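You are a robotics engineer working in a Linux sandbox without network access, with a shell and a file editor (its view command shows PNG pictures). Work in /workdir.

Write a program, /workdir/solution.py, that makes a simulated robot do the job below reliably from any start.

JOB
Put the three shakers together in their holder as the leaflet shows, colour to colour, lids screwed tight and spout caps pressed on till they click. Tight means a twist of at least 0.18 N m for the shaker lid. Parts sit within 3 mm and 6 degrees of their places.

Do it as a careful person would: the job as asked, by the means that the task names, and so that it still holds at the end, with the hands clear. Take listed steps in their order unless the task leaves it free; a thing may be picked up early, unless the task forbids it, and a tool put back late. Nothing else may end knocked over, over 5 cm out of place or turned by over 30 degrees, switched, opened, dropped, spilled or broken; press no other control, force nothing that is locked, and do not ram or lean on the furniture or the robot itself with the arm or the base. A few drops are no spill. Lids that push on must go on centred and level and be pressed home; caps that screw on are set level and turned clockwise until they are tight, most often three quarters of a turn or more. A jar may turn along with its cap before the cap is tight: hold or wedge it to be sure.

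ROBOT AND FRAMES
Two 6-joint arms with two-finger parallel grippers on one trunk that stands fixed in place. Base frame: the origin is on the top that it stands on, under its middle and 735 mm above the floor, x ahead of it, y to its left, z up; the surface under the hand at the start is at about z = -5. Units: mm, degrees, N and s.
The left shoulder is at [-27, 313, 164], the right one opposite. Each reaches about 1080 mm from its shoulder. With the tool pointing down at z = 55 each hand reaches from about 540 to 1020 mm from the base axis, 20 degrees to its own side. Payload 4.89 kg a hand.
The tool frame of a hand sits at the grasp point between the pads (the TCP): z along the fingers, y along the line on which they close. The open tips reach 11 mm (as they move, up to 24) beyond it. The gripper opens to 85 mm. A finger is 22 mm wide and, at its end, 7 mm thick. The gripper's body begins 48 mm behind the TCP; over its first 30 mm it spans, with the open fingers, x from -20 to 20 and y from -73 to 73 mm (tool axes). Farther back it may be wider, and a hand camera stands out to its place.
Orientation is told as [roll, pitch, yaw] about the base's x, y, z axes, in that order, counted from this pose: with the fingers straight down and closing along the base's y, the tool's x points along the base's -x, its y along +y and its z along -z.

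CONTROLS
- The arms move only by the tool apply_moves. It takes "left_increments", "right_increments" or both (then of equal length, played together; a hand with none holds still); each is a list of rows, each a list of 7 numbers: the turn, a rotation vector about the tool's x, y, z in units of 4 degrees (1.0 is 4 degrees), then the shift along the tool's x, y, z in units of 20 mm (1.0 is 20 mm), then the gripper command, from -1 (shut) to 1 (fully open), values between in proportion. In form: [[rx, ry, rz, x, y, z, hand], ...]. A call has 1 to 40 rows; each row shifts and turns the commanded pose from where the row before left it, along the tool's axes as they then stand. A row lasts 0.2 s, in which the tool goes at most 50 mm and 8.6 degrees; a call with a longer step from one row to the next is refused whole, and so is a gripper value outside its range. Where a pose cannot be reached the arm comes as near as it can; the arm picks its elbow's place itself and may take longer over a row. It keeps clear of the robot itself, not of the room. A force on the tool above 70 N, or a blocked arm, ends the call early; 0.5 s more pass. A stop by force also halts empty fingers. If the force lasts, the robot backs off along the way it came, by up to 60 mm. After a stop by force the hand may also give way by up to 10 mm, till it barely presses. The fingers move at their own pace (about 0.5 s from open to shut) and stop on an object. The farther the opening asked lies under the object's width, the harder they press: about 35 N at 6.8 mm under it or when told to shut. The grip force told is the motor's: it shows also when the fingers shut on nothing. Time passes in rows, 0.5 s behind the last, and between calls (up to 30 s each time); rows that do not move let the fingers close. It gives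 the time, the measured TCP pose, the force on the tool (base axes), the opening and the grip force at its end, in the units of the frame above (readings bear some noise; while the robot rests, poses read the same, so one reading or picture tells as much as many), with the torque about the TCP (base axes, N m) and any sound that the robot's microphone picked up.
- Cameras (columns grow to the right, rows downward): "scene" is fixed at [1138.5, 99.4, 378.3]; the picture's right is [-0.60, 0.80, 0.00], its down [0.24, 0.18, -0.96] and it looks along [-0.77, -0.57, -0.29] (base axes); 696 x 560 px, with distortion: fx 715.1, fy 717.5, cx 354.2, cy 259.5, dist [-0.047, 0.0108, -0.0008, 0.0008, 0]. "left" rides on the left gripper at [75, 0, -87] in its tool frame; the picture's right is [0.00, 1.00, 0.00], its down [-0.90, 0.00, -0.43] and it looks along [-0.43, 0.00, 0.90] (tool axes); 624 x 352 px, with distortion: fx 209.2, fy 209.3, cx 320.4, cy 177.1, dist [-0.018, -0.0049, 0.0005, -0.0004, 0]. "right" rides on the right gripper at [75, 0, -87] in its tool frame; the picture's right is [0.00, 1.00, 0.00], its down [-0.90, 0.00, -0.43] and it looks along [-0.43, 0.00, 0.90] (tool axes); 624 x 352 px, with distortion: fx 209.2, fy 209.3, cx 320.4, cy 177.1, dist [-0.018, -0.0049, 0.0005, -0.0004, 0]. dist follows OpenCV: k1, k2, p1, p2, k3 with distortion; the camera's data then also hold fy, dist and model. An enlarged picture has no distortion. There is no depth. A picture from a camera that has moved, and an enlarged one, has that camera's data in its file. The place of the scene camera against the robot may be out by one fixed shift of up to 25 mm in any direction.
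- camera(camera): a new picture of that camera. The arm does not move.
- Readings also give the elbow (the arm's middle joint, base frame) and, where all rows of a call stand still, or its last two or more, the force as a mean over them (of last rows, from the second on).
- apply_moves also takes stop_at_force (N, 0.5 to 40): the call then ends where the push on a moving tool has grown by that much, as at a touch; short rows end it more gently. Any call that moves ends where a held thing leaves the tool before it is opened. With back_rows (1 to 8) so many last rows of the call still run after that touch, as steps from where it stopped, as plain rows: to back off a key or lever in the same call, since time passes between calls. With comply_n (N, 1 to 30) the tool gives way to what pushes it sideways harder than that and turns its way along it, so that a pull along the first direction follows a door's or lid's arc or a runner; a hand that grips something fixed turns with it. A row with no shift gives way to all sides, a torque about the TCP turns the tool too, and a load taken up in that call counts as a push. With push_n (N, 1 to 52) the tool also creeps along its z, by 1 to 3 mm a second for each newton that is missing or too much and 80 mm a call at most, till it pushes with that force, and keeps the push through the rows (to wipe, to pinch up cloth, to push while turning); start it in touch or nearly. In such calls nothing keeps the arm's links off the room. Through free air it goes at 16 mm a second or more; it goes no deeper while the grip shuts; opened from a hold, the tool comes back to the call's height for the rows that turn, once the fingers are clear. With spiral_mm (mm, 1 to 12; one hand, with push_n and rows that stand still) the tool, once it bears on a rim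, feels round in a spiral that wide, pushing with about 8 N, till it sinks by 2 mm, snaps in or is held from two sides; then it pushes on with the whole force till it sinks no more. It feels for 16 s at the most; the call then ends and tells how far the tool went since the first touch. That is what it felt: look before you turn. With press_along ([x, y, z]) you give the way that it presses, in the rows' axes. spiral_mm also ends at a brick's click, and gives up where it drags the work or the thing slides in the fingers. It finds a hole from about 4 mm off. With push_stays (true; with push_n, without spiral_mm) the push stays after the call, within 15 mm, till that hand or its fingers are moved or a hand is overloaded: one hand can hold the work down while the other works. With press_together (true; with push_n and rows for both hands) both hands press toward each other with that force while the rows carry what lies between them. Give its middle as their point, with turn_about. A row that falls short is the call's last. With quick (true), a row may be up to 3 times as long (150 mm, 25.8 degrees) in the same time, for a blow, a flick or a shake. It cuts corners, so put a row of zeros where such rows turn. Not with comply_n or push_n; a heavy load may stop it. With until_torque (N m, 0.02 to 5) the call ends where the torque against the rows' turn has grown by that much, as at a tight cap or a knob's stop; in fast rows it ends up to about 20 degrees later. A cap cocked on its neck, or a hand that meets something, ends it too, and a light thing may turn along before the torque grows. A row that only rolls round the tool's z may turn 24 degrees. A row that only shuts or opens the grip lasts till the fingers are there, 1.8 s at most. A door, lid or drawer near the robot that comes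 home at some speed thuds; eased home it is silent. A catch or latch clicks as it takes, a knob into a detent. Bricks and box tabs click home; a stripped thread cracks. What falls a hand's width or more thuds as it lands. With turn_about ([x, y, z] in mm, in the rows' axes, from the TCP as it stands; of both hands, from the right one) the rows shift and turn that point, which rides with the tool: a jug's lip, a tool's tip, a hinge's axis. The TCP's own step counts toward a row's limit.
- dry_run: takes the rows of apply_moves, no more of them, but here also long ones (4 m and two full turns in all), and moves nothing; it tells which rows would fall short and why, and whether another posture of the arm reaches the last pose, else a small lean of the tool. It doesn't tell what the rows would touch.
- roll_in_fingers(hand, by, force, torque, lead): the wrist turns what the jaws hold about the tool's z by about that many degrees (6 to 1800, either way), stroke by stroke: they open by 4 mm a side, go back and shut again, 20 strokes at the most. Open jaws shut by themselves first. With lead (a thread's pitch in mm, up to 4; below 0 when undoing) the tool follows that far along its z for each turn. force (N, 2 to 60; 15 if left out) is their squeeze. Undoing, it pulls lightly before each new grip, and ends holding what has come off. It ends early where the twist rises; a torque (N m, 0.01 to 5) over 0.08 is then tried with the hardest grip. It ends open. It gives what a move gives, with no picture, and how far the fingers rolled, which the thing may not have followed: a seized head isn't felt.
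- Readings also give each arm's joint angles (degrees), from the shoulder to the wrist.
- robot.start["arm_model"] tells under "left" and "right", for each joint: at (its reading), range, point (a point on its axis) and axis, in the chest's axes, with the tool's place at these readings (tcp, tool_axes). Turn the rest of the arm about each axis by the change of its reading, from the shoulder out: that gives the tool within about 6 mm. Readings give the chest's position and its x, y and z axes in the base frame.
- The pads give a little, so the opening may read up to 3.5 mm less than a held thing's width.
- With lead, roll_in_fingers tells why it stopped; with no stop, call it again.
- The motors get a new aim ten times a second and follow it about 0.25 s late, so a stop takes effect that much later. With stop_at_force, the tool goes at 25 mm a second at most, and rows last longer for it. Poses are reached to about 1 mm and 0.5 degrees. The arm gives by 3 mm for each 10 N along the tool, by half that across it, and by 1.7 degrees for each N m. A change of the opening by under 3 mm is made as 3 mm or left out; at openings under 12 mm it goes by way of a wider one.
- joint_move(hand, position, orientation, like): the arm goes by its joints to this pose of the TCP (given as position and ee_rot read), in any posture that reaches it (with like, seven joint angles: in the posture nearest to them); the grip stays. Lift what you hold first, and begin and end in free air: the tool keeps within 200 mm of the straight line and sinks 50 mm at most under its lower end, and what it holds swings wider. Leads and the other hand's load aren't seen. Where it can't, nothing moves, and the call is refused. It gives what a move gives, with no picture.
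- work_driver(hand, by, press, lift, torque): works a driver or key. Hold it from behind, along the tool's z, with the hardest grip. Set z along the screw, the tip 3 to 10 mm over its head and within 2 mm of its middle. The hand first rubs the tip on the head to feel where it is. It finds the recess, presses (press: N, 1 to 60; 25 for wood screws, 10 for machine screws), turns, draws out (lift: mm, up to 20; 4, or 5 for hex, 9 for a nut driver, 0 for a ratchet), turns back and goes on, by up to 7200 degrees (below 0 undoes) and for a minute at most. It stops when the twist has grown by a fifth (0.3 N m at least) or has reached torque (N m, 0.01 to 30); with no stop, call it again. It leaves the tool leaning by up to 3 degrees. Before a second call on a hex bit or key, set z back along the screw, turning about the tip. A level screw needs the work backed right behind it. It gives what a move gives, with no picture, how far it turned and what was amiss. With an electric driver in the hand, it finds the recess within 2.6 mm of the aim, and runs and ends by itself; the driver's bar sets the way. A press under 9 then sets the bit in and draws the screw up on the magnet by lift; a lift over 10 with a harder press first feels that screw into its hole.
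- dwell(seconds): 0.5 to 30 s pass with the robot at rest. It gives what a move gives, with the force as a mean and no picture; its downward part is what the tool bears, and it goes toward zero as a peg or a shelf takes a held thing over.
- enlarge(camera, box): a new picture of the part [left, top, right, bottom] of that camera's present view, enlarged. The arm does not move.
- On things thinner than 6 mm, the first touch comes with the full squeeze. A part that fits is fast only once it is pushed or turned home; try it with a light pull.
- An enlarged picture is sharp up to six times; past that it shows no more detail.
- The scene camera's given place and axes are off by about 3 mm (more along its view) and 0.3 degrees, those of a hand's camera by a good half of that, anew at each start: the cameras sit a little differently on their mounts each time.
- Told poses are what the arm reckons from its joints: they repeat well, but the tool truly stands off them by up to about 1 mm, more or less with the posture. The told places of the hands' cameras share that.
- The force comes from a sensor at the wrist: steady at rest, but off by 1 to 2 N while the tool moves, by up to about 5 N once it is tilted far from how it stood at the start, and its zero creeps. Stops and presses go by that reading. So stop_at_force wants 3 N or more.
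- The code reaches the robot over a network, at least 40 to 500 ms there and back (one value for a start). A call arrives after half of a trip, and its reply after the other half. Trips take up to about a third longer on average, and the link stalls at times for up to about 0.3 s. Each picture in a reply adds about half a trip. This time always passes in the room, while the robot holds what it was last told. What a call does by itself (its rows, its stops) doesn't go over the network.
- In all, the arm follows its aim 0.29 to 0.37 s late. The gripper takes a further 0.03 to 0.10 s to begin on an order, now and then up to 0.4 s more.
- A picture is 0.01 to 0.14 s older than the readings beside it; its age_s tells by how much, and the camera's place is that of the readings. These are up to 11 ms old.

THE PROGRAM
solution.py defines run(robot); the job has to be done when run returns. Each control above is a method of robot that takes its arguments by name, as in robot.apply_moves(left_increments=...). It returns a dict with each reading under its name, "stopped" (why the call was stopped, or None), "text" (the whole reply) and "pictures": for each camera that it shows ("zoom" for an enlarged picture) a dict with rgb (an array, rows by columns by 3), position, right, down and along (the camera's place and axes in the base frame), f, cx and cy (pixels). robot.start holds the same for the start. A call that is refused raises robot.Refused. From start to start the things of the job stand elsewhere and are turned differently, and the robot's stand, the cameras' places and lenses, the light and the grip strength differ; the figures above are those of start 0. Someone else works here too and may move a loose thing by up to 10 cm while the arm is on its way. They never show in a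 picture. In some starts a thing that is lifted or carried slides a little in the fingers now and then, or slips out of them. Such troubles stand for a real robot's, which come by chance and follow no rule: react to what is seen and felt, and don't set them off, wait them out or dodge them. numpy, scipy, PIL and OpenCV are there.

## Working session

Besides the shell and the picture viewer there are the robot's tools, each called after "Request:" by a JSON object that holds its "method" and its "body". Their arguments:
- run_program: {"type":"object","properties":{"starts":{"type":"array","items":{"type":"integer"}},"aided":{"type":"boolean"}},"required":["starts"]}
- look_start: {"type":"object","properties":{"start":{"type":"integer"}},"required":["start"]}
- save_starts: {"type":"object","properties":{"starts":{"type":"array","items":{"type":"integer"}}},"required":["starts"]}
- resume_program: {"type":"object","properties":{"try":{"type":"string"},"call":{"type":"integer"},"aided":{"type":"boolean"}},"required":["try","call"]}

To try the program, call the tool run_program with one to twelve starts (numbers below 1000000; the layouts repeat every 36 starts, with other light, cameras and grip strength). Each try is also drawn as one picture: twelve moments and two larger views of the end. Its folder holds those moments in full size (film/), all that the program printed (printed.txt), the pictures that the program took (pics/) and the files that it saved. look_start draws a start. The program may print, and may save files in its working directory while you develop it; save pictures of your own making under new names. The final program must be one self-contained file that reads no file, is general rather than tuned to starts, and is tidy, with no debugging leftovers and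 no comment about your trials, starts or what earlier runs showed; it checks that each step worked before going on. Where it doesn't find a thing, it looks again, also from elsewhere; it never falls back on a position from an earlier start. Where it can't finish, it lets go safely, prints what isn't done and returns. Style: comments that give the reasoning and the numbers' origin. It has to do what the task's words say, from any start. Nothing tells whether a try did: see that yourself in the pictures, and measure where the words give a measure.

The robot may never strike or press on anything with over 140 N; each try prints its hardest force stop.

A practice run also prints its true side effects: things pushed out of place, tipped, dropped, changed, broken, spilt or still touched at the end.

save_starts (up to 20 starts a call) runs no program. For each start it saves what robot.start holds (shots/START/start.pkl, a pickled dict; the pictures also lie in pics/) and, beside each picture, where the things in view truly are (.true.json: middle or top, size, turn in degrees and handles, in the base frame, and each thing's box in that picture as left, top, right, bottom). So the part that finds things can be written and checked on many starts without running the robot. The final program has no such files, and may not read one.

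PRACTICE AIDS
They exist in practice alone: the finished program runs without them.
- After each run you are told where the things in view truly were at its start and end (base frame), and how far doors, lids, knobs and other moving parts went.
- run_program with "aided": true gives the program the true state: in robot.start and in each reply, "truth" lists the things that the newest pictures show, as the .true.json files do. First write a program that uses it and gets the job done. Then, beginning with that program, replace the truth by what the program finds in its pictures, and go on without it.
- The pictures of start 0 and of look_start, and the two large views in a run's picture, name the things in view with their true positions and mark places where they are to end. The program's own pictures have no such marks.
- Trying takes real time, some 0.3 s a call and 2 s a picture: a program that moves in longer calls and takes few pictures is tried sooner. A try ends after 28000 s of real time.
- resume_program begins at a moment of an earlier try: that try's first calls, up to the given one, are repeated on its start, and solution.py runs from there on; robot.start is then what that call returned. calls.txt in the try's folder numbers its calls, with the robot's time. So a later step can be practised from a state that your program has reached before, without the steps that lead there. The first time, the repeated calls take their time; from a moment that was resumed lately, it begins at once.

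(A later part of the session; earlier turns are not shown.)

```bash
cd /workdir && cat src/20_see.py
```

```text
# -------------------------------------------------------------------------------------- pictures

def chroma(rgb):
    """log(R/G) and log(B/G): they keep their values in shade. The 6 calms the dark pixels."""
    logs = np.log(np.asarray(rgb, np.float32) + 6)
    return logs[..., [0, 2]] - logs[..., [1]]


@dataclass
class Lens:
    """What is learnt about the hand's camera at a start."""
    white: np.ndarray = field(default_factory=lambda: np.zeros(2))      # chroma of white
    error: np.ndarray = field(default_factory=lambda: np.zeros(6))      # shift, turn; own axes


class View:
    """A picture of the hand's camera, with the hand's pose and opening at that moment."""

    def __init__(self, picture, lens, hand, gap):
        self.picture, self.lens, self.hand, self.gap = picture, lens, hand, gap
        self.rgb = cv2.GaussianBlur(np.asarray(picture["rgb"], np.float32), (0, 0), 0.7)
        self.told_axes = np.array([picture[k] for k in ("right", "down", "along")], float).T
        self.masks = {}

    def camera(self, error=None):
        """The camera's place and axes, with its mounting error taken out."""
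        error = self.lens.error if error is None else error
        return (self.picture["position"] + self.told_axes @ error[:3],
                self.told_axes @ Rotation.from_rotvec(error[3:], degrees=True).as_matrix())

    @property
    def eye(self):
        return self.camera()[0]

    def project(self, points, error=None):
        eye, axes = self.camera(error)
        own = (points - eye) @ axes
        flat = own[..., :2] / np.maximum(own[..., 2:], 1.0)
        picture = self.picture
        if picture.get("dist") is not None:
            k1, k2, p1, p2, _ = picture["dist"]
            x, y = np.moveaxis(flat, -1, 0)
            r2 = np.minimum(x * x + y * y, 4.0)     # the polynomial folds back outside the picture
            gain = 1 + r2 * (k1 + r2 * k2)
            flat = np.stack([x * gain + 2 * p1 * x * y + p2 * (r2 + 2 * x * x),
                             y * gain + p1 * (r2 + 2 * y * y) + 2 * p2 * x * y], -1)
        focal = [picture["f"], picture.get("fy", picture["f"])]
        return flat * focal + [picture["cx"], picture["cy"]]

    def pixels_per_mm(self, point):
        eye, axes = self.camera()
        return self.picture["f"] / max((point - eye) @ axes[:, 2], 1.0)

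    def read(self, image, pixels):
        """The image's values at these pixels; 0 outside it."""
        flat = np.clip(pixels, -9, 9999).reshape(-1, 2).astype(np.float32)
        # remap takes fewer than 32767 columns, so the list is folded
        folded = np.resize(flat, (len(flat) // 1024 + 1, 1024, 2))
        values = cv2.remap(image, folded, None, cv2.INTER_LINEAR)
        return values.reshape(-1, *image.shape[2:])[:len(flat)].reshape(
            pixels.shape[:-1] + image.shape[2:])

    def cover(self, clouds):
        """Mask of what these convex clouds of points hide."""
        mask = np.zeros(self.rgb.shape[:2], np.float32)
        for cloud in clouds:
            pixels = np.clip(self.project(cloud), -20000, 20000).round().astype(np.int32)
            cv2.fillConvexPoly(mask, cv2.convexHull(pixels), 1.0)
        return mask

    @cached_property
    def clear(self):
        """1 where the hand does not hide the view."""
        return 1 - self.cover([self.hand.points(cloud) for cloud in hand_outline(self.gap)])

    def mask(self, colour):
        """How much each pixel looks like that colour, from 0 to 1.

        Against white, wood lies along a = -0.3 b from b = -0.15 down; red has a > 0.4, green
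        a < -0.2 and blue b > 0.25. The ramps sit half way.
        """
        if colour not in self.masks:
            a, b = np.moveaxis(chroma(self.rgb) - self.lens.white, -1, 0)
            light = self.rgb.max(-1) / np.percentile(self.rgb.max(-1), 80)
            off_wood = a + 0.32 * np.minimum(b, 0)
            if colour == "red":
                mask = ramp(off_wood, 0.10, 0.26)
            elif colour == "green":
                mask = ramp(-off_wood, 0.06, 0.17) * ramp(-b, -0.06, 0.02)
            elif colour == "blue":
                mask = ramp(b, 0.10, 0.24) * ramp(-a, -0.08, 0.0)
            elif colour == "white":
                mask = (ramp(b, -0.15, -0.08) * ramp(-b, -0.20, -0.12)
                        * ramp(-np.abs(off_wood), -0.13, -0.07) * ramp(light, 0.2, 0.3))
            else:
                mask = (ramp(-b, 0.11, 0.18) * ramp(-np.abs(off_wood), -0.16, -0.09)
                        * ramp(light, 0.17, 0.27))
            self.masks[colour] = mask.astype(np.float32)
        return self.masks[colour]


def white_from_table(views):
    """The camera's colour cast. Most of what lies under the views is the table, and white is
    less red (-0.10) and more blue (+0.30) than its wood."""
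    ground = grid(np.arange(330, 760, 6), np.arange(-560, -240, 6), [TABLE])
    seen = []
    for view in views:
        pixels = view.project(ground)
        seen.append(view.read(view.rgb, pixels)[view.read(view.clear, pixels) > 0.9])
    return np.median(chroma(np.vstack(seen)), 0) + [-0.10, 0.30]


# ---------------------------------------------------------------------- finding things from afar

def blob_scores(views, kind, colour, feet, hidden=()):
    """For each foot, how well an upright part there explains the views, from -1 to 1.

    It is the share of the colour just inside the part's outline less that just outside. Pixels
    of the other parts' colours and those behind the hidden clouds are no evidence either way.
    Near views count more. Glare and drawings fail, as they agree with one view only.
    """
    inner, outer, low, top = kind.blob
    ways = np.array([heading(a) for a in range(0, 360, 30)])
    total, weight = np.zeros(len(feet)), np.full(len(feet), 0.15)
    for view in views:
        known = view.clear * (1 - view.cover(hidden))
        for other in COLOURS:
            if other != colour:
                known = known * (1 - view.mask(other))
        layers = np.dstack([view.mask(colour) * known, known])
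        # Of an upright body, the outline is the top edge on the far side, the foot on the near
        far = (feet - view.eye) @ ways.T + kind.radius > 0
        rim = feet[:, None] + Z * np.where(far, top, low)[..., None]
        core = feet[:, None] + ways[::3] * inner / 2 + Z * np.linspace(low, top, 4)[:, None]
        inside = view.read(layers, view.project(np.hstack([rim + ways * inner, core]))).mean(1)
        outside = view.read(layers, view.project(rim + ways * outer)).mean(1)
        score = (inside[:, 0] / np.maximum(inside[:, 1], 0.3)
                 - outside[:, 0] / np.maximum(outside[:, 1], 0.3))
        trust = (inside[:, 1] * outside[:, 1]) ** 2 * (420 / length(feet - view.eye)) ** 3
        total += trust * score
        weight += trust
    return total / weight


def find_blobs(views, kind, colour, area, z=TABLE, hidden=(), least=0.3):
    """Where in the area (x0, x1, y0, y1) such a part may stand: (score, part), best first."""
    step = min(kind.radius / 3, 5.0)
    feet = grid(np.arange(area[0], area[1], step), np.arange(area[2], area[3], step), [z])
    # Only places whose middle shows the colour in some view are worth the full test
    middles = feet + Z * kind.blob[3]
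    feet = feet[np.max([v.read(v.mask(colour), v.project(middles)) for v in views], 0) > 0.3]
    found = []
    scores = blob_scores(views, kind, colour, feet, hidden) if len(feet) else np.zeros(1)
    while scores.max() > least and len(found) < 8:
        best = scores.argmax()
        apart = length(feet - feet[best])
        plateau = (apart < kind.radius) & (scores > scores[best] - 0.06)
        found.append((float(scores[best]), Part(kind, colour, feet[plateau].mean(0))))
        scores[apart < 2 * kind.radius] = -1
    return found


def find_holder(views, area):
    """The holder is where a red, a green and a blue dot lie in a row at the right spacing."""
    dots = [find_blobs(views, DOT, c, area, Holder.TOP, least=0.25) for c in COLOURS]
    best, most = None, 0.0
    for trio in product(*dots):
        for k in range(3):
            first, middle, last = (trio[(k + i) % 3][1] for i in range(3))
            span = last.foot - first.foot
            crooked = length(middle.foot - first.foot - span / 2)
            score = sum(s for s, _ in trio)
            if abs(length(span) - 2 * Holder.PITCH) < 8 and crooked < 6 and score > most:
                order = (first.colour, middle.colour, last.colour)
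                best, most = Holder(middle.foot, bearing(span), order), score
    if best is None:
        return None

    def pocket_light(holder):
        spots = np.vstack([holder.pocket_of(c) + grid((-18, 0, 18), (-18, 0, 18), [30])
                           for c in COLOURS])
        pixels = [view.project(spots) for view in views]
        return np.median(np.concatenate([v.read(v.rgb, p)[v.read(v.clear, p) > 0.9, 1]
                                         for v, p in zip(views, pixels)]))

    # The pockets lie on the darker side of the dots
    return min(best, Holder(best.dot, wrap(best.yaw + 180), best.order[::-1]), key=pocket_light)


def find_leaflet(views, holder):
    """Fits the board behind the holder: paper just inside its border, none just outside."""
    along, up = np.linspace(-190, 190, 12), np.linspace(30, 200, 5)
    inside = np.vstack([grid(along, [0], [8]), grid((-203, 203), [0], up),
                        grid(along[::3], [0], up)]) @ turn(X, Leaflet.LEAN).T
    outside = np.vstack([grid(along, [7], [0]),
                         grid((-219, 219), [0], up) @ turn(X, Leaflet.LEAN).T])

    def best_of(edges, yaws):
        table = np.zeros((len(yaws), len(edges)))
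        for row, yaw in zip(table, yaws):
            for own, sign in ((inside, 1), (outside, -1)):
                spots = edges[:, None] + own @ turn(Z, yaw).T
                paper, seen = sum(v.read(np.dstack([v.mask("white") * v.clear, v.clear]),
                                         v.project(spots)).sum(1) for v in views).T
                row += sign * paper / (seen + 5)
        k, j = np.unravel_index(table.argmax(), table.shape)
        return Leaflet(edges[j], yaws[k]), table.max()

    behind = grid(np.arange(-200, 201, 16), np.arange(-300, -80, 8), [0])
    rough, _ = best_of(holder.dot + Z * (TABLE - Holder.TOP) + behind @ turn(Z, holder.yaw).T,
                       holder.yaw + np.arange(-24, 25, 4))
    near = grid(np.arange(-20, 21, 4), np.arange(-10, 11, 2), [0])
    fine, score = best_of(rough.edge + near @ turn(Z, rough.yaw).T, rough.yaw + np.arange(-4, 5))
    return fine if score > 0.3 else None


# --------------------------------------------------------------------- measuring from close by

def outline(view, part):
    """Points along the part's edges in the view: own coordinates, the outward normal in the
    picture, and whether the point lies on the outline rather than on a crease."""
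    spacing = 1.2 * view.pixels_per_mm(part.middle)
    hulls = []
    eye = (view.eye - part.foot) @ part.axes[:, 2]
    creases = [ring(r, z) for r, z in part.kind.creases if (eye > z + 15 if z else eye < -15)]
    for cloud in [*part.kind.pieces, *creases]:
        pixels = view.project(part.points(cloud))
        order = cv2.convexHull(pixels.astype(np.float32), returnPoints=False)[:, 0]
        sides = np.roll(pixels[order], -1, 0) - pixels[order]
        normals = sides[:, ::-1] * [1, -1] / np.maximum(length(sides), 1e-6)[:, None]
        hulls.append((cloud[order], pixels[order], length(sides), normals))
    result = []
    for k, (own, _, sides, normals) in enumerate(hulls):
        ends = np.concatenate([[0], np.cumsum(sides)])
        marks = np.arange(0, ends[-1], spacing)
        side = np.searchsorted(ends, marks, "right") - 1
        share = ((marks - ends[side]) / sides[side])[:, None]
        points = own[side] * (1 - share) + np.roll(own, -1, 0)[side] * share
        pixels = view.project(part.points(points))
        keep = np.ones(len(points), bool)
        is_outline = k < len(part.kind.pieces)
        for j, (_, corners, _, outward) in enumerate(hulls[:len(part.kind.pieces)]):
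            if is_outline and j != k:
                keep &= (pixels @ outward.T - (corners * outward).sum(1)).max(1) > 0
        result.append((points[keep], normals[side][keep], np.full(keep.sum(), is_outline)))
    return [np.concatenate(column) for column in zip(*result)]


def edge_evidence(view, part, reach):
    """Searches across each edge, reach mm to both sides, for a step in the picture.

    Gives the points, their pixels and normals, the offsets tried (pixels), and for each point
    and offset how much it looks like the part's edge, from 0 to 1.
    """
    own, normals, is_outline = outline(view, part)
    scale = view.pixels_per_mm(part.middle)
    pixels = view.project(part.points(own))
    seen = np.min([view.read(view.clear, pixels + normals * scale * t) for t in (-1, 0, 1)], 0)
    own, normals, is_outline, pixels = (a[seen > 0.9] for a in (own, normals, is_outline, pixels))
    step = 0.15 * scale
    count = int(reach / 0.15)
    offsets = np.arange(-count, count + 1) * step
    line = pixels[:, None] + normals[:, None] * offsets[:, None]

    def beside(image, mm):
        return view.read(image, line + normals[:, None] * max(abs(mm) * scale, 1.2) * np.sign(mm))

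    tones = np.sqrt(view.rgb + 6)       # in square roots the grain is about even, dark or light
    contrast = length(beside(tones, 0.3) - beside(tones, -0.3))
    mask = view.mask(part.colour)
    inner, outer = beside(mask, -0.9), beside(mask, 0.9)
    # An outline has the part's colour inside and mostly another outside; a crease has it beside
    fitting = np.where(is_outline[:, None], inner * (1 - 0.6 * outer),
                       0.6 * np.maximum(inner, outer))
    visible = np.minimum(beside(view.clear, 0.9), beside(view.clear, -0.9))
    return own, pixels, normals, offsets, contrast / (contrast + 1.2) * fitting * visible


def nudged(part, freedoms, amounts):
    """The part moved by so many sigmas in each freedom: (shift, turn about its middle)."""
    shift, spin = np.tensordot(amounts, freedoms, 1)
    spin = Rotation.from_rotvec(spin, degrees=True).as_matrix()
    return replace(part, foot=part.middle + shift + spin @ (part.foot - part.middle),
                   axes=spin @ part.axes)


def slide(direction, sigma):
    return np.array([direction * sigma, np.zeros(3)])


def swing(axis, sigma):
    return np.array([np.zeros(3), axis * sigma])


def fit_edges(views, guess, freedoms, reaches=(4, 3, 2, 1.2, 0.9)):
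    """Moves the part, within its freedoms, till its edges lie on steps in the pictures.

    Gives the part and the share of its visible edge that has a step within half a millimetre.
    """
    freedoms = np.array(freedoms)
    amounts = np.zeros(len(freedoms))
    for reach in reaches:
        part = nudged(guess, freedoms, amounts)
        trials = [nudged(guess, freedoms, amounts + 0.01 * one) for one in np.eye(len(amounts))]
        slopes, misses, weights = [], [], []
        for view in views:
            own, pixels, normals, offsets, evidence = edge_evidence(view, part, reach)
            scale = view.pixels_per_mm(part.middle)
            best = (evidence * (1 - 0.3 * (offsets / offsets[-1]) ** 2)).argmax(1)
            misses.append(offsets[best] / scale)
            weights.append(ramp(evidence.max(1), 0.1, 0.6))
            slopes.append(np.column_stack([((view.project(t.points(own)) - pixels) * normals).sum(1)
                                           for t in trials]) / (0.01 * scale))
        slopes, misses, weights = map(np.concatenate, (slopes, misses, weights))
        if weights.sum() < 8:
            return guess, 0.0
        step = np.zeros(len(amounts))
        for spread in reach * np.array([1, 0.6, 0.4, 0.25, 0.2, 0.2]):
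            trust = weights / (1 + ((misses - slopes @ step) / spread) ** 2) ** 2
            step = np.linalg.solve(slopes.T * trust @ slopes + 0.5 * np.eye(len(step)),
                                   slopes.T @ (trust * misses) - 0.5 * amounts)
        amounts += step
    part = nudged(guess, freedoms, amounts)
    return part, edge_match(views, part)


def edge_match(views, part):
    steps = np.concatenate([edge_evidence(view, part, 0.5)[4].max(1) for view in views])
    return float(ramp(steps, 0.1, 0.35).mean()) if len(steps) > 20 else 0.0


def fit_upright(views, guess, turns=()):
    """Measures a part that stands on something level; a bottle's turn too, from those given."""
    freedoms = [slide(X, 6), slide(Y, 6)]
    if guess.kind is not BOTTLE or not turns:
        return fit_edges(views, guess, freedoms, (6, 4, 3, 2, 1.2, 0.9))
    return max((fit_edges(views, replace(guess, axes=turn(Z, yaw) @ guess.axes),
                          freedoms + [swing(Z, 20)], (7, 5, 4, 3, 2, 1.2, 0.9))
                for yaw in turns), key=lambda fit: fit[1])


def fit_held(view, guess):
    """Measures a part in the fingers. It may have slid down, or swung about the pads."""
    across, jaws, along = view.hand.axes.T
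    pads = view.hand.points([0, 0, tip_reach(view.gap) - 10])
    fits = []
    for drop, angle in product(np.arange(0, guess.kind.slide + 11, 5), (0, 7, -7)):
        spin = turn(jaws, angle)
        start = replace(guess, foot=pads + spin @ (guess.foot - pads) - Z * drop,
                        axes=spin @ guess.axes)
        part, match = fit_edges([view], start, [slide(across, 2), slide(jaws, 0.5),
                                                slide(along, 3), swing(jaws, 2.5)])
        # Of fits that are about as good, the one that has moved least is the likeliest
        fits.append((match - 0.004 * min(length(part.foot - guess.foot), 12), part, match))
    return max(fits, key=lambda fit: fit[0])[1:]


def middle_of_colour(views, colour, near, radius):
    """The point whose images lie amid the patches of that colour around near."""
    for _ in range(4):
        normal, right = np.zeros((3, 3)), np.zeros(3)
        for view in views:
            way = (near - view.eye) / length(near - view.eye)
            flat = np.eye(3) - np.outer(way, way)
            disc = grid(*[np.linspace(-radius, radius, 41)] * 2) @ np.linalg.svd(flat)[2][:2]
            disc = near + disc[length(disc) < radius]
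            weights = view.read(view.mask(colour) * view.clear, view.project(disc)) + 1e-6
            normal += flat
            right += flat @ np.average(disc, 0, weights)
        near = np.linalg.solve(normal + 0.01 * np.eye(3), right + 0.01 * near)
    return near


def rough_poses(views, kind, colour, middle, tilt):
    """Poses of that tilt round about the middle, as (score, part). As from afar, the colour
    should lie just inside the outline and not just outside."""
    shifts = grid(*[(-7.5, -4.5, -1.5, 1.5, 4.5, 7.5)] * 3)
    count = int(np.sin(np.radians(tilt)) * (48 if kind is BOTTLE else 20)) + 1
    yaws = (0, 30, 60) if kind is BOTTLE and count == 1 else np.arange(count) * 360 / count
    poses = []
    for yaw in yaws:
        axes = turn(Z, yaw) @ turn(Y, tilt)
        part = Part(kind, colour, middle - axes[:, 2] * kind.height / 2, axes)
        scores = np.zeros(len(shifts))
        for view in views:
            own, normals, is_outline = outline(view, part)
            moves = view.project(middle + shifts) - view.project(middle)
            pixels = view.project(part.points(own[is_outline][::4])) + moves[:, None]
            out = normals[is_outline][::4] * 2.2 * view.pixels_per_mm(middle)
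            mask = view.mask(colour)
            scores += (view.read(mask, pixels - out) - view.read(mask, pixels + out)).mean(1)
        poses.append((scores.max(), part.moved(shifts[scores.argmax()])))
    return poses


def best_unlike(poses, count):
    """The best few of (score, part) whose axes differ by 25 degrees or more."""
    chosen = []
    for _, part in sorted(poses, key=lambda pose: -pose[0]):
        if len(chosen) < count and all(part.axes[:, 2] @ c.axes[:, 2] < 0.9 for c in chosen):
            chosen.append(part)
    return chosen


def lightness(view, part, own):
    return view.read(view.rgb.max(-1), view.project(part.points(own))) + 1


def spout_is_open(view, lid):
    """Just inside the spout's mouth it is half as light as on its rim; a cap is even."""
    radius, z = LID.creases[0]
    inside, rim = (lightness(view, lid, ring(radius + step, z)) for step in (-1.6, 1.6))
    return np.median(inside / rim) < 0.72


def right_way_round(views, cap):
    """A cap has the same outline either way round; its open end is the dark one."""
    votes = 0.0
    for view, (z, outward) in product(views, ((0, -1), (CAP.height, 1))):
        sight = view.eye - cap.middle
        facing = max(outward * cap.axes[:, 2] @ sight / length(sight) - 0.15, 0)
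        # The darkest fifth of that end against its rim: near 1 if plain, 0.2 to 0.7 if hollow
        inside = lightness(view, cap, stack((3, z), (5.5, z), (8, z)))
        darkest = np.percentile(inside, 20) / np.median(lightness(view, cap, ring(12, z)))
        votes += outward * facing * (darkest - 0.85)
    return cap if votes > 0 else replace(cap, foot=cap.points(Z * CAP.height),
                                         axes=cap.axes @ turn(X, 180))


def fit_any(views, kind, colour, near):
    """Measures a part that lies any way up, from views of it from several sides.

    Most likely it rests on the table in one of its few ways. That it lies on something else, or
    leans on it, is believed only if that matches clearly better.
    """
    middle = middle_of_colour(views, colour, near, np.hypot(kind.radius, kind.height / 2) + 4)
    tilts = {*kind.rests, 22, 45, 70, 112, 138, 160}
    rough = {tilt: rough_poses(views, kind, colour, middle, tilt) for tilt in tilts}
    reaches = (6, 4, 3, 2, 1.2, 0.9)
    fits = []
    for tilt in kind.rests:
        level = [slide(X, 4), slide(Y, 4)] + [swing(Z, 12)] * (kind is BOTTLE or tilt % 180 > 0)
        for start in best_unlike(rough[tilt], 2):
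            fits.append((0.12, *fit_edges(views, start.moved(Z * (TABLE - start.bottom)), level,
                                          reaches)))
            fits.append((0.06, *fit_edges(views, start, level + [slide(Z, 4)], reaches)))
    for start in best_unlike(sum(rough.values(), []), 6):
        spins = [swing(axis, 12) for axis in start.axes.T[:3 if kind is BOTTLE else 2]]
        fits.append((0.0, *fit_edges(views, start, [slide(a, 4) for a in np.eye(3)] + spins,
                                     reaches)))
    _, part, match = max((fit for fit in fits if fit[1].bottom > TABLE - 3),
                         key=lambda fit: fit[0] + fit[2])
    return (right_way_round(views, part) if kind is CAP else part), match


def calibrate(views, holder, lens):
    """Measures the holder and the camera's mounting error together, from the dots.

    The views are taken round one point with the wrist turned, so an error of the camera moves
    the dots in a circle. Gives the holder and the scatter (mm) that is left.
    """
    sights = []
    for view, colour in product(views, COLOURS):
        dot, match = fit_edges([view], Part(DOT, colour, holder.dot_of(colour)),
                               [slide(X, 6), slide(Y, 6)], (7, 5, 3, 2, 1.2, 0.9))
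        if match > 0.8:
            sights.append((view, colour, view.project(dot.foot)))
    if len(sights) < 7:
        return holder, np.inf

    def holder_at(values):
        return Holder(holder.dot + [*values[6:8], 0], holder.yaw + values[8], holder.order)

    def misses(values):
        dots = [holder_at(values).dot_of(colour) for _, colour, _ in sights]
        seen = [(view.project(dot, values[:6]) - pixel) / view.pixels_per_mm(dot)
                for dot, (view, _, pixel) in zip(dots, sights)]
        # The mount is told to be good to about 1.7 mm and 0.17 degrees, a sight to 0.15 mm
        return np.concatenate([*seen, 0.15 * values[:6] / np.repeat([1.7, 0.17], 3)])

    best = least_squares(misses, np.zeros(9), loss="soft_l1", f_scale=0.3)
    lens.error = best.x[:6]
    return holder_at(best.x), float(np.std(best.fun))
```

```bash
cd /workdir && cat src/30_world.py src/40_arm.py
```

```text
# ------------------------------------------------------------------------------ what is in the way

AREA = (130, 1020, -800, -130)      # x and y of the table's top that the right hand reaches
MARGIN = 12.0                       # by which the hand passes things on its way
CRAMPED = 2.0                       # things and poses are known to about 1 mm each
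NO_ROOM = -3.0                      # the boxes and balls overstate things by about that much


def carve(views, clouds):
    """Finds what else stands on the table, and where the table is bare, in cells of 6 mm.

    A cell is empty if the views see wood through it, and taken if they see something else that
    the known things (clouds) do not explain. All under a taken cell counts as taken, for a thin
    stem or a wooden foot does not show.
    """
    layers = []
    for view in views:
        unexplained = view.clear * (1 - cv2.dilate(view.cover(clouds), np.ones((7, 7))))
        wood = cv2.erode(view.mask("wood"), np.ones((3, 3)))
        layers.append(np.dstack([wood, 1 - wood]) * unexplained[..., None])

    def votes(cells):
        return np.array([v.read(layer, v.project(cells)) > 0.7 for v, layer in zip(views, layers)])

    ground = grid(np.arange(0, 1500, 6), np.arange(-1000, 0, 6), [TABLE])
    wood, other = votes(ground).sum(0).T
    bare = ((wood >= 2) & (wood > 2 * other)).reshape(250, -1)
    patches, _ = ndimage.label(ndimage.binary_opening(bare, iterations=2))
    bare = ground[patches.ravel() == np.bincount(patches[patches > 0]).argmax()]
    edges = ConvexHull(bare[:, :2]).equations

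    heights = TABLE + np.arange(5, 200, 10)
    cells = grid(np.arange(AREA[0], AREA[1] + 100, 6), np.arange(*AREA[2:], 6), heights)
    seen = votes(cells)
    for view, vote in zip(views, seen):
        # A cell that shows against the floor beside the table is no evidence
        rays = cells[vote[:, 1]] - view.eye
        ends = view.eye[:2] + rays[:, :2] * (TABLE - view.eye[2]) / rays[:, 2:]
        vote[vote[:, 1], 1] = (ends @ edges[:, :2].T + edges[:, 2]).max(1) < -12
    wood, other = seen.sum(0).T
    taken = ((other >= 3) & (wood == 0)).reshape(len(np.unique(cells[:, 0])), -1, len(heights))
    # A few lone cells are chance meetings of glare spots; a post of 18 mm fills dozens
    lumps, _ = ndimage.label(taken, np.ones((3, 3, 3)))
    taken = (taken & (np.bincount(lumps.ravel())[lumps] >= 8)).reshape(-1, len(heights))
    taken = np.cumsum(taken[:, ::-1], 1)[:, ::-1] > 0
    return cells[taken.ravel()], bare


class World:
    """All that is known to stand on the table."""

    def __init__(self, holder, leaflet):
        self.holder = holder
        self.leaflet = leaflet.boxes if leaflet else []
        self.loose = []                             # the job's parts that lie about
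        self.suspects = []                          # bottles seen from afar, not yet looked at
        self.stacks = {c: [] for c in COLOURS}      # those in place, from the bottle up
        self.clutter = self.bare = None             # search trees of points

    @property
    def placed(self):
        return [part for stack_ in self.stacks.values() for part in stack_]

    def clouds(self, parts):
        """What these parts and the leaflet hide."""
        return [c for part in parts for c in part.clouds] + [b.corners() for b in self.leaflet]

    def progress(self, colour):
        return sum(part.home for part in self.stacks[colour])

    def missing(self):
        """The kinds and colours of the parts whose whereabouts are not known."""
        wanted = [(kind, "white" if kind is CAGE else colour) for colour in COLOURS
                  for kind in KINDS[len(self.stacks[colour]):]]
        for part in self.loose:
            if (part.kind, part.colour) in wanted:
                wanted.remove((part.kind, part.colour))
        return wanted

    def without(self, parts):
        """The table as it would be with these loose parts gone."""
        world = copy(self)
        world.loose = [part for part in self.loose if part not in parts]
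        return world

    def when_finished(self):
        """The table as it will be, with three whole shakers and nothing lying about."""
        world = self.without(self.loose)
        whole = replace(BOTTLE, radius=LID.radius, height=147)
        world.stacks = {c: [Part(whole, c, self.holder.pocket_of(c), turn(Z, self.holder.yaw))]
                        for c in COLOURS}
        return world

    def map_the_rest(self, views):
        clouds = self.clouds(self.loose + self.placed) + [self.holder.boxes[0].corners()]
        clutter, bare = carve(views, clouds)
        self.clutter, self.bare = cKDTree(clutter), cKDTree(bare[:, :2])

    def free_spots(self, near):
        """Roomy places on the bare table, in easy reach and well apart, the nearest first."""
        spots = self.bare.data[::3]
        reach = length(spots - SHOULDER[:2])
        # 113 cells fill a circle of 36 mm; with most of them bare it is not at the table's edge
        spots = spots[(reach > 330) & (reach < 720)
                      & (self.bare.query_ball_point(spots, 36, return_length=True) > 100)]
        points = np.column_stack([spots, np.full(len(spots), TABLE + 10)])
        # The hand needs 45 more beside the holder, where the shakers will stand
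        room = np.minimum(self.distances(points), self.holder.boxes[0].distance(points) - 45)
        # From 400 to 600 out the hand can lean any way, as it must to stand a part up
        awkward = np.maximum(abs(length(spots - SHOULDER[:2]) - 500) - 100, 0)
        cost = length(spots - near[:2]) + 8 * np.maximum(80 - room, 0) + 5 * awkward
        chosen = []
        for spot in spots[room > 40][np.argsort(cost[room > 40])]:
            if all(length(spot - other[:2]) > 70 for other in chosen):
                chosen.append(np.array([*spot, TABLE]))
        return chosen

    def distances(self, points, ignore=()):
        """From each point to the nearest thing but the table and the ignored parts."""
        boxes = self.holder.boxes + [p.box for p in self.loose + self.placed if p not in ignore]
        room = [box.distance(points) for box in boxes]
        # The leaflet is placed to about 10 mm, the clutter to a cell
        room += [box.distance(points) - 10 for box in self.leaflet]
        if self.clutter is not None:
            room.append(self.clutter.query(points, distance_upper_bound=100)[0] - 5)
        return np.min(room, 0)

    def in_sight(self, eye, point, radius):
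        """Whether nothing known stands between the eye and a ball."""
        ray = np.linspace(point, eye, 30)
        return self.distances(ray[ray[:, 2] > point[2] + 1.5 * radius]).min() > 0.7 * radius

    def least_pan(self):
        """How far to the right the shoulder may swing. Its housing, a drum of radius 62 that
        juts out to the left, hangs lower than a bottle's top."""
        pans = np.arange(-120, 60)
        drum = SHOULDER + np.array([np.outer((80, 120, 160), heading(pan + 90)) for pan in pans])
        blocked = [pans[part.box.distance(drum).min(1) < 62 + 3]
                   for part in self.loose + self.suspects if part.kind is BOTTLE]
        return np.concatenate([pans[:1], *blocked]).max() + 1

    def room_for(self, pose, gap, held=None, ignore=()):
        """The clearance of the hand, the arm and a held part, which may slide, at this pose."""
        arm = posture(pose)
        if arm is None:
            return -np.inf
        hand = hand_balls(gap)
        balls = [np.column_stack([pose.points(hand[:, :3]), hand[:, 3]]), arm.balls]
        if held is not None:
            balls += [pose.carry(held).moved(-Z * slid).balls for slid in (0, held.kind.slide)]
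        centres, radii = np.vstack(balls)[:, :3], np.vstack(balls)[:, 3]
        # The pads, whose balls are the small ones, may come down to the table when empty
        over_table = (centres[:, 2] - TABLE - radii)[(radii > 8) | (held is not None)]
        return float(min((self.distances(centres, ignore) - radii).min(), over_table.min()))

    def raised(self, pose, gap, held=None):
        """The pose, raised till all clears by MARGIN or else by as much as it can; and the room
        that there is then."""
        best, most, trial = pose, -np.inf, within_reach(pose)
        while trial and trial.at[2] < 450 and most < MARGIN:
            room = self.room_for(trial, gap, held)
            if room > most:
                best, most = trial, room
            trial = trial.moved(Z * np.clip(MARGIN + 1 - room, 5, 40))
        return best, most

    def vantage(self, pose):
        """A pose near this one that the open hand can take, or None. It is swung to the left
        round the shoulder if a bottle stands in the housing's way."""
        spot = (pose.at - SHOULDER) * [1, 1, 0]
        spot *= np.clip(length(spot), 290, 780) / length(spot)
        for swung in range(0, 60, 5):
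            at = SHOULDER * [1, 1, 0] + turn(Z, swung) @ spot + Z * pose.at[2]
            clear, room = self.raised(replace(pose, at=at), OPEN)
            if room > CRAMPED and allowed(clear, self.least_pan()):
                return clear
        return None

    def way_through(self, corners, gap, held, lowest):
        """Poses that pass over these corners, no higher than need be; None if there are none."""
        level = max(min(corners[0].at[2], corners[-1].at[2]), lowest)
        flat = [corner.at_height(level) for corner in corners]
        way = flat[:1] + [p for a, b in zip(flat, flat[1:]) for p in a.steps_to(b, 20)]
        for end in (0, -1):
            way[end] = way[end].at_height(max(level, corners[end].at[2]))
        way, rooms = zip(*(self.raised(pose, gap, held) for pose in way))
        # It may be as tight on the way as at its ends, or there would be no leaving a corner
        if min(rooms) < np.clip(min(rooms[0], rooms[-1]) - 1, NO_ROOM - 1, CRAMPED):
            return None
        # One hill with no dips, which rises a step early, as the arm cuts corners, and at 1 in 1
        z = ndimage.maximum_filter1d([pose.at[2] for pose in way], 3)
        z = np.minimum(np.maximum.accumulate(z), np.maximum.accumulate(z[::-1])[::-1])
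        z = (z - 20 * np.abs(np.subtract.outer(*[np.arange(len(z))] * 2))).max(1)
        return [within_reach(pose.at_height(height)) for pose, height in zip(way, z)]

    def routes(self, start, goal, gap, held, lowest):
        """Ways from over the start to over the goal, the best first. A part is carried round
        tall things rather than over them where that is not far, so that it has not far to fall."""
        straight = self.way_through([start, goal], gap, held, lowest)
        if straight:
            z = [pose.at[2] for pose in straight]
            if not held or max(z) < max(z[0], z[-1], start.at[2] + 55) + 10:
                yield straight
        aside = heading(bearing(goal.at - start.at) + 90)
        ways = [self.way_through([start, start.toward(goal, share).moved(aside * mm), goal],
                                 gap, held, lowest)
                for share in (0.25, 0.75) for mm in (-170, -85, 85, 170)]
        floor = min(start.at[2], goal.at[2]) + 20
        yield from sorted(filter(None, [straight] + ways),
                          key=lambda way: sum(max(pose.at[2] - floor, 20) ** 2 for pose in way))


# --------------------------------------------------------------------------------------- the arm

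class Setback(Exception):
    """A step did not work; the message says what was seen or felt."""


class Arm:
    """The right arm and its camera."""

    def __init__(self, robot):
        self.robot = robot
        self.reply = robot.start
        self.opening = OPEN         # as last asked of the fingers
        self.slack = np.zeros(3)    # how far the commanded place lies beyond the measured one
        self.sounds = []            # what the microphone has picked up
        self.lens = Lens()
        self.first_view = self.look()

    @property
    def pose(self):
        told = Rotation.from_euler("xyz", self.reply["right_ee_rot"], degrees=True)
        yaw, roll, lean = told.as_euler("ZXY", degrees=True)
        joints = self.reply["right_joint angles"]
        wound = joints[0] - joints[6]
        return Pose(np.array(self.reply["right_position"], float), wound + wrap(yaw - wound),
                    lean, roll)

    @property
    def gap(self):
        return self.reply["right_finger_gap"]

    @property
    def pan(self):
        return self.reply["right_joint angles"][0]

    @property
    def wrist(self):
        return self.reply["right_joint angles"][6]

    @property
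    def twist(self):
        """The torque against a clockwise turn."""
        return self.reply["right_ft_torque"][2]

    def rows(self, poses):
        """The increments that lead through the poses."""
        rows, last = [], self.pose.moved(self.slack)
        for pose in poses:
            spin = Rotation.from_matrix(last.axes.T @ pose.axes).as_rotvec(degrees=True)
            rows.append([*(spin / 4).tolist(), *(last.own(pose.at) / 20).tolist(), self.grip_value])
            last = pose
        return rows

    @property
    def grip_value(self):
        return float(np.clip(2 * self.opening / OPEN - 1, -1, 1))

    def play(self, rows, **options):
        """Runs the rows; says why they were stopped, or None."""
        for k in range(0, len(rows), 40):
            self.reply = self.robot.apply_moves(right_increments=rows[k:k + 40], **options)
            self.sounds += [line for line in self.reply["text"].splitlines() if "heard:" in line]
            if self.reply["stopped"]:
                break
        return self.reply["stopped"]

    def through(self, poses, mm=45.0, degrees=8.0, **options):
        """Moves through the poses, by at most so much a row. A still row ends the move."""
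        last, path = self.pose.moved(self.slack), []
        for pose in poses:
            path += last.steps_to(pose, mm, degrees)
            last = pose
        rows = self.rows(path + [last])
        self.slack = np.zeros(3)
        return self.play(rows, **options)

    def move(self, *poses, mm=45.0, **options):
        """A move through free air."""
        stopped = self.through(poses, mm, **options)
        if stopped:
            raise Setback("a move was " + stopped.split(";")[0])
        if length(self.pose.at - poses[-1].at) > 8:
            self.slack = poses[-1].at - self.pose.at
            raise Setback("the arm fell short of its aim")

    def feel_to(self, goal):
        """A move among things: slow, and ended by a touch."""
        self.through([goal], 5, stop_at_force=6)
        if length(self.pose.at - goal.at) > 4:
            raise Setback("the hand met something on its way down")

    def settle(self, goal, tolerance=0.35):
        """Goes to a near goal and takes out the 0.8 mm or so by which the joints stick."""
        for _ in range(5):
            miss = [*(goal.at - self.pose.at) * [1, 1, 0.4], *(goal.angles - self.pose.angles) / 2]
            if length(miss) < tolerance:
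                break
            self.move(self.pose.toward(goal, 1.0 if length(miss) > 2 else 0.75), mm=25)

    def push(self, force, rows, spin=0.0, shift=(0, 0, 0), **options):
        """Presses straight down with that force for so many rows, each of which turns clockwise
        by spin and moves by shift."""
        axes = self.pose.axes
        row = [0.0, 0.0, spin / 4, *(shift @ axes / 20).tolist(), self.grip_value]
        stopped = self.play([row] * rows, push_n=force, press_along=(-Z @ axes).tolist(), **options)
        # The arm gives by 0.3 mm for each newton, and the commanded pose stays that much deeper
        self.slack = -Z * 0.3 * max(self.reply["right_ft_force"][2], 0)
        return stopped

    def grip(self, opening):
        self.opening = opening
        self.play([[0.0] * 6 + [self.grip_value]])

    def reaches(self, poses):
        """Asks the robot whether it can follow these poses from where it is."""
        reply = self.robot.dry_run(right_increments=self.rows(poses))
        return "every row is in reach" in reply["text"]

    def look(self, points=None):
        """A picture: the whole view, or enlarged to just hold these points."""
        if points is None:
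            picture = self.robot.camera(camera="right")["pictures"]["right"]
            return View(picture, self.lens, self.pose, self.gap)
        # The camera rides on the hand, so any whole view tells where the points will show
        first = self.first_view
        pixels = first.project(first.hand.points(self.pose.own(points)))
        size = np.array(first.rgb.shape[1::-1])
        half = size / 2 * np.clip(((np.ptp(pixels, axis=0) + 8) / size).max(), 1 / 5, 0.98)
        middle = np.clip((pixels.min(0) + pixels.max(0)) / 2, half, size - half)
        box = np.concatenate([middle - half, middle + half]).round().astype(int).tolist()
        picture = self.robot.enlarge(camera="right", box=box)["pictures"]["zoom"]
        return View(picture, self.lens, self.pose, self.gap)

    def look_at(self, part, margin=14.0):
        box = part.box
        return self.look(replace(box, half=np.add(box.half, [margin, margin, 3])).corners())

    def park_the_left_hand(self):
        """It starts at the table's edge, where the right hand needs the room."""
        at = np.array(self.robot.start["left_position"], float)
        way = np.array([at[0], 220.0, max(at[2], 380.0)]) - at
        count = int(length(way) / 45) + 1
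        row = [0.0] * 3 + (way @ DOWN / count / 20).tolist() + [1.0]
        self.reply = self.robot.apply_moves(left_increments=[row] * count)
```

```bash
cd /workdir && sed -n 1,380p src/50_job.py
```

```text
# --------------------------------------------------------------------------------------- the job

# Places high over the table from which the camera sees all of the area, and from several sides.
# At none of them does the shoulder's housing swing over the table.
LOOKOUTS = [Pose(np.array([x, y, 330.0]), yaw) for x, y, yaw in (
    (590, -620, 0), (470, -560, 90), (340, -280, 0), (600, -280, 0), (820, -300, 0),
    (800, -340, -90), (790, -450, -160), (790, -600, 0), (780, -540, 90))]
AT_EASE = Pose(SHOULDER + [500, 0, 90], -15.0)      # all joints are far from their ends here
OVER_ALL = 165.0    # TCP height at which the tips pass 25 over a bottle, the tallest loose thing
GOOD_MATCH = 0.55   # share of a part's edge that has to be seen where it is expected
FAIR_MATCH = 0.45   # the same between the fingers, which shade it
MOST_SETBACKS = 7   # on any one step, before that shaker is given up

# Height of a part's foot over the foot of the part that takes it (measured): when first set on,
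# and when home. And how far it then reaches into or over that part.
SET_ON = {CAGE: 102.0, LID: 111.7, CAP: 22.2}
HOME = {CAGE: 102.0, LID: 106.7, CAP: 20.8}
OVERLAP = {BOTTLE: 30.0, CAGE: 18.0, LID: 11.0, CAP: 13.0}
PITCH = 3.0         # of the lid's thread
TIGHT = 0.35        # N m: twice what is asked, and well under the 0.6 at which the pads slip
LEANS = (-40, 52)   # beyond these the camera or the hand's other side meets the table


def lowest_tip(pose, gap):
    return pose.points(grid((-11, 11), [0], [tip_reach(gap)]))[:, 2].min()


def standing_grasp(part, yaw, lean):
    """Where the tool takes a part that stands upright."""
    pose = Pose(np.zeros(3), yaw, lean)
    # A leaning pad takes it nearer to its lower corner, to get as much of it as it can
    touch = pose.points([-11 * np.sin(np.radians(lean)), 0, tip_reach(part.width)])
    pose = pose.moved(part.foot - touch)
    return pose.moved(Z * (part.foot[2] + part.kind.tips - lowest_tip(pose, part.width)))


def fallen_grasp(part, yaw, lean, waist):
    """Where the tool takes a fallen part, with the jaws' line square to the part's axis."""
    pose = Pose(np.zeros(3), yaw, lean)
    touch = pose.points([0, 0, tip_reach(part.width) - part.kind.radius / 2])
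    pose = pose.moved(part.points(Z * waist) - touch)
    return pose.moved(Z * max(max(part.bottom, TABLE) + 3 - lowest_tip(pose, part.width), 0))


def righting_lean(held):
    """The lean at which the held part stands upright."""
    axis = held.axes[:, 2]
    return float(np.degrees(np.arctan2(axis[0], -axis[2])))


def place_pose(held, foot, yaw):
    """Where the tool has to be for the held part to stand upright with its foot there."""
    pose = Pose(np.zeros(3), yaw, righting_lean(held))
    return pose.moved(foot - pose.points(held.foot))


def every(step, yaw=0.0):
    """Yaws over all of the wrist's range that differ from this one by multiples of the step."""
    return wrap(yaw, step) + np.arange(-360, 361, step)


@dataclass
class Option:
    """A way for the hand to take, touch or set down something."""
    pose: Pose
    opening: float
    cost: float = 0.0       # how many mm of room it is worth giving up to avoid it
    room: float = -50.0

    @property
    def cramped(self):
        return self.room < CRAMPED

    @property
    def merit(self):
        return min(self.room, 16) - self.cost - self.cramped * (50 - 3 * self.room)


def grasps_of(part):
    """The options for taking a part."""
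    if part.upright:
        # Upright if it can; the camera sees a held part better from above than from its side
        yaws = every(90, bearing(part.axes[:, 0])) if part.kind is BOTTLE else every(15)
        ways = [(standing_grasp(part, yaw, lean), 0.4 * abs(lean) + 3 * (lean < 0))
                for yaw in yaws for lean in (0, 10, -10, 18, -18, 25, -25, 32, -32, 40)]
    else:
        # Leaning such that it can then be turned as far toward upright as possible
        round_about = part.kind is not BOTTLE and not 8 < part.tilt < 172
        yaws = every(30 if round_about else 180, bearing(part.axes[:, 2]))
        ways = []
        for yaw, lean, waist in product(yaws, np.linspace(*LEANS, 11), part.kind.waists):
            pose = fallen_grasp(part, yaw, lean, waist)
            end = righting_lean(pose.hold(part))
            ways.append((pose, 0.3 * abs(end - np.clip(end, *LEANS)) + 0.05 * abs(lean)
                         + 0.4 * abs(waist - part.kind.waists[0])))
    return [Option(pose, part.width + 2 * play, cost + extra)
            for pose, cost in ways for play, extra in ((9, 0), (4, 4))]


def ranked(world, options, ignore):
    """The options that leave room for the hand, also on its way down; the best first."""
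    def rank(options, heights):
        for option in options:
            option.room = min(world.room_for(option.pose.moved(Z * up), option.opening,
                                             ignore=ignore) for up in heights)
        return sorted((o for o in options if o.room > NO_ROOM), key=lambda option: -option.merit)

    least_pan = world.least_pan()
    options = [o for o in options if allowed(o.pose, least_pan) and posture(o.pose.moved(Z * 80))]
    return rank(rank(options, [0])[:80], [0, 25, 50, 80])


def best_grasp(world, part):
    return [*ranked(world, grasps_of(part), [part]), Option(None, 0.0)][0]


class Job:
    def __init__(self, robot):
        self.arm = Arm(robot)
        self.world = None
        self.held = None        # the part in the fingers, in the tool's frame
        self.held_gap = 0.0     # the opening with which it was taken
        self.in_doubt = None    # the part that was last gone for
        self.failed = []        # grasps that did not work
        self.rounds = 0         # how often the table has been looked over

    # ---- moving about

    def travel(self, goal, lowest=OVER_ALL):
        """Up, across and down to the goal; by default over all that someone could have moved."""
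        arm, world, held = self.arm, self.world, self.held
        least_pan = min(world.least_pan(), arm.pan) - 2
        for way in world.routes(arm.pose, goal, arm.gap if held else arm.opening, held, lowest):
            if (all(posture(pose).pan > least_pan for pose in way)
                    and arm.reaches(way[::len(way) // 30 + 1] + [way[-1], goal])):
                # The repeated poses let the arm, which lags, catch up at the corners
                across = way if held else way[::2]
                arm.move(way[0], *across, way[-1], way[-1], goal, mm=30 if held else 48)
                return
        raise Setback("there is no clear way")

    def go_near(self, pose, lowest=OVER_ALL):
        """Goes to a place to look from, or as near to it as is safe."""
        pose = self.world.vantage(pose)
        if pose:
            self.travel(pose, lowest)

    def choose(self, options, ignore):
        """The roomiest option for its cost that the arm can get to."""
        now = self.arm.pose
        for option in options:
            option.cost += 0.008 * abs(option.pose.yaw - now.yaw)
            option.cost += 8 * sum(option.pose.resembles(pose) for pose in self.failed)
        for option in ranked(self.world, options, ignore):
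            # Near the shoulder the arm meets itself, which only the robot can tell. It is asked
            # about the way down, with 10 mm to spare.
            pose, spare = option.pose, -10 * heading(bearing(option.pose.at - SHOULDER))
            down = [within_reach(pose.moved(Z * up)).moved(spare) for up in (150, 100, 50, 0)]
            if self.arm.reaches([now.toward(AT_EASE, 0.5), AT_EASE, AT_EASE.toward(down[0], 0.5),
                                 *down, pose]):
                return option
        raise Setback("the hand has no room there")

    # ---- looking

    def look_round(self):
        """Pictures of the whole table; each time from somewhat other places."""
        arm, views = self.arm, []
        shift = heading(137 * self.rounds) * 50 * (self.rounds > 0)
        self.rounds += 1
        first = np.argmin([length(pose.at - arm.pose.at) for pose in LOOKOUTS])
        for pose in LOOKOUTS[first:] + LOOKOUTS[:first]:
            if self.world:
                self.go_near(pose.moved(shift))
            else:
                pose = within_reach(pose.moved(shift))
                arm.move(arm.pose.at_height(max(arm.pose.at[2], pose.at[2])), pose)
            views.append(arm.look())
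        return views

    def learn_the_table(self):
        views = []
        for _ in range(2):
            views += self.look_round()
            self.arm.lens.white = white_from_table(views)
            holder = find_holder(views, AREA)
            if holder:
                self.world = World(holder, find_leaflet(views, holder))
                self.survey(views)
                return
        raise Setback("the holder was not found")

    def calibrate(self):
        """Looks at the holder's dots from two heights, with the wrist turned all round."""
        arm, world = self.arm, self.world
        dots = np.vstack([world.holder.dot_of(c) + ring(22, 0) for c in COLOURS])
        sights = []
        for extra in (0, 30):
            for yaw, height in ((90, 200), (90, 55), (0, 55), (-90, 200), (-90, 55), (-170, 55)):
                self.go_near(Pose(world.holder.dot + Z * (height + extra), yaw), 0.0)
                sights.append(arm.look(dots))
            world.holder, scatter = calibrate(sights, world.holder, arm.lens)
            if scatter < 0.4:
                return
        raise Setback("the holder's dots could not be measured")

    def inspect(self, guess):
        """Looks closely at a guess; gives the part if that is what stands upright there."""
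        self.go_near(Pose(guess.foot, 0.0).at_height(300))
        view = self.arm.look_at(guess, 30)
        x, y, _ = guess.foot
        again = find_blobs([view], guess.kind, guess.colour, (x - 25, x + 25, y - 25, y + 25))
        part, match = max((fit_upright([view], start, (0, 30, 60))
                           for start in [guess] + [part for _, part in again[:1]]),
                          key=lambda fit: fit[1])
        return part if match > (GOOD_MATCH if part.kind is BOTTLE else 0.7) else None

    def examine(self, kind, colour, near):
        """Looks at a point from three sides, as slantwise as what stands round it allows;
        gives the part if that is what lies there."""
        world, views = self.world, []
        reach = np.hypot(kind.radius, kind.height / 2) + 25
        for side in bearing(near - SHOULDER) + np.array([95, -20, -135]):
            for behind, aside in product((200, 130, 60), (0, 30, -30)):
                # The camera rides 75 behind the TCP
                at = near + heading(side + aside) * (75 - behind)
                pose = world.vantage(Pose(at, side + aside).at_height(near[2] + 200))
                if pose and world.in_sight(pose.points(CAMERA), near, kind.radius):
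                    break
            if pose:
                self.travel(pose)
            views.append(self.arm.look(near + reach * np.vstack([np.eye(3), -np.eye(3)])))
        part, match = fit_any(views, kind, colour, near)
        return part if match > GOOD_MATCH else None

    def survey(self, views, any_way_up=False):
        """Finds the parts that are not in place, and maps the rest of the table."""
        world = self.world
        before, world.loose = world.without([self.in_doubt]).loose, []
        hidden = world.clouds(world.placed)
        guesses = [guess for kind, colour in dict.fromkeys(world.missing())
                   for guess in find_blobs(views, kind, colour, AREA, hidden=hidden)]
        guesses = [guess for _, guess in sorted(guesses, key=lambda guess: -guess[0])]
        world.suspects = [*{g.colour: g for g in guesses[::-1] if g.kind is BOTTLE}.values()]
        # What shows where it was needs no second look; that comes when it is picked
        for part in before:
            if any((guess.kind, guess.colour) == (part.kind, part.colour)
                   and length(guess.foot - part.foot) < 10 for guess in guesses):
                world.loose.append(part)
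        for guess in guesses:
            name = (guess.kind, guess.colour)
            things = world.holder.boxes[:1] + [part.box for part in world.loose]
            if name in world.missing() and min(b.distance(guess.foot + Z * 8) for b in things) > 6:
                part = self.examine(*name, guess.middle) if any_way_up else self.inspect(guess)
                world.loose += [part] if part else []
                views = views + [self.arm.look()]       # each further view sharpens the map
        for name in world.missing() if any_way_up else ():
            self.find_fallen(views, *name)
        world.suspects = []
        world.map_the_rest(views)

    def find_fallen(self, views, kind, colour):
        """Examines the best patches of the colour that nothing known accounts for."""
        world = self.world
        hidden = world.clouds(world.loose + world.placed)
        hidden += [world.holder.dot_of(c) + ring(10, 0) for c in COLOURS]
        size = min(kind.radius, kind.height / 2)
        lump = replace(kind, blob=(size / 2, np.hypot(kind.radius, kind.height / 2) + 6, 0, 0))
        spots = [spot for z in (TABLE, Holder.TOP, Holder.FLOOR + BOTTLE.height)
                 for spot in find_blobs(views, lump, colour, AREA, z + size, hidden)]
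        for _, spot in sorted(spots, key=lambda spot: -spot[0])[:3]:
            part = self.examine(kind, colour, spot.foot)
            if part:
                world.loose.append(part)
                return

    def measure(self, part, turns=()):
        """Takes a new look at a part and notes where it is; says whether it showed."""
        view = self.arm.look_at(part)
        seen, match = (fit_upright([view], part, turns) if part.upright else
                       fit_edges([view], part, [slide(X, 3), slide(Y, 3), swing(Z, 4)]))
        if match > FAIR_MATCH:
            part.foot, part.axes = seen.foot, seen.axes
        return match > FAIR_MATCH

    def find_again(self, part, near):
        """Looks for a part that has just been shifted, and notes where it is."""
        self.world.loose = self.world.without([part]).loose
        seen = self.examine(part.kind, part.colour, near)
        if seen is None:
            raise Setback(f"the {part} does not show where it was left")
        part.foot, part.axes = seen.foot, seen.axes
        self.world.loose.append(part)

    def seat_of(self, kind, colour, heights=SET_ON):
        """Where the foot of that part of a shaker goes."""
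        if kind is BOTTLE:
            return self.world.holder.pocket_of(colour)
        under = self.world.stacks[colour][KINDS.index(LID if kind is CAP else BOTTLE)]
        return under.points(Z * heights[kind])

    def seen_in_seat(self, kind, colour, heights=SET_ON, within=5.0):
        """Looks at that seat of a shaker; gives the part if it sits there."""
        part = Part(kind, "white" if kind is CAGE else colour, self.seat_of(kind, colour, heights),
                    turn(Z, self.world.holder.yaw))
        view = self.arm.look_at(part)
        if kind is CAP:     # its edges hardly show against the lid; its height is felt later
            return None if spout_is_open(view, self.world.stacks[colour][2]) else part
        seen, match = fit_edges([view], part, [slide(X, 2), slide(Y, 2), slide(Z, 3),
                                               swing(X, 3), swing(Y, 3)])
        # Judged by the top, for the foot is hidden
        off = length(seen.points(Z * kind.height) - part.points(Z * kind.height))
        if match < GOOD_MATCH or off > within or seen.tilt > 6:
            return None
        return fit_upright([view], part)[0]

    def check_shakers(self):
        """Looks at the top of each shaker: is the last part still there, or the next one too?"""
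        world = self.world
        for colour, parts in world.stacks.items():
            self.go_near(Pose(world.holder.pocket_of(colour) + Z * 200, world.holder.yaw - 90))
            known = len(parts)
            del parts[world.progress(colour):]
            for kind in KINDS[len(parts):][:1]:
                part = self.seen_in_seat(kind, colour)
                if part is None and kind is LID:
                    part = self.seen_in_seat(kind, colour, HOME)
                if part:
                    part.home = kind in (BOTTLE, CAGE)
                    parts.append(part)
            while 0 < len(parts) <= known and parts[-1].home and not self.seen_in_seat(
                    parts[-1].kind, colour, HOME):
                parts.pop()

    # ---- taking and putting

    def close_on(self, part):
        arm = self.arm
        arm.grip(0)
        # The pads give, so the opening may read up to 3.5 under the width; a cage tapers by 7
        if not (-4 if part.upright else -9) < arm.gap - part.width < 2:
            gap = arm.gap
            arm.grip(part.width + 16)
            raise Setback(f"the fingers closed to {gap} mm on the {part}")

    def pick(self, part):
        """Takes a part. It is looked at again and again on the way, for it may be moved."""
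        arm = self.arm

        def aim():
            """The grasp, shifted and turned as the part has been since it was planned."""
            turned = wrap(bearing((part.axes @ planned.axes.T)[:, 0]), 90)
            if length(part.middle - planned.middle) > 7 or abs(turned) > 8:
                return None
            at = part.middle + turn(Z, turned) @ (grasp.pose.at - planned.middle)
            return replace(grasp.pose, at=at, yaw=grasp.pose.yaw + turned)

        def new_aim(needed=True):
            if (not self.measure(part) and needed) or aim() is None:
                raise Setback(f"the {part} is not where it was")
            return aim()

        self.free(part)
        self.in_doubt = part
        for _ in range(2):
            grasp, planned = self.choose(grasps_of(part), [part]), replace(part)
            just_over = Z * (part.top + 10 - lowest_tip(grasp.pose, part.width))
            over = grasp.pose.moved(just_over)
            arm.opening = grasp.opening
            self.travel(within_reach(over.at_height(max(OVER_ALL, over.at[2]))))
            shows = self.measure(part, (0, 30, 60))
            if aim():
                break
        if not shows or aim() is None:
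            raise Setback(f"the {part} is not where it was")
        self.failed.append(grasp.pose)      # till it has worked
        arm.feel_to(aim().moved(just_over))
        arm.settle(new_aim().moved(just_over), 1.0)
        arm.feel_to(aim())
        arm.settle(new_aim(needed=False), 0.8)      # here the hand may hide most of it
```

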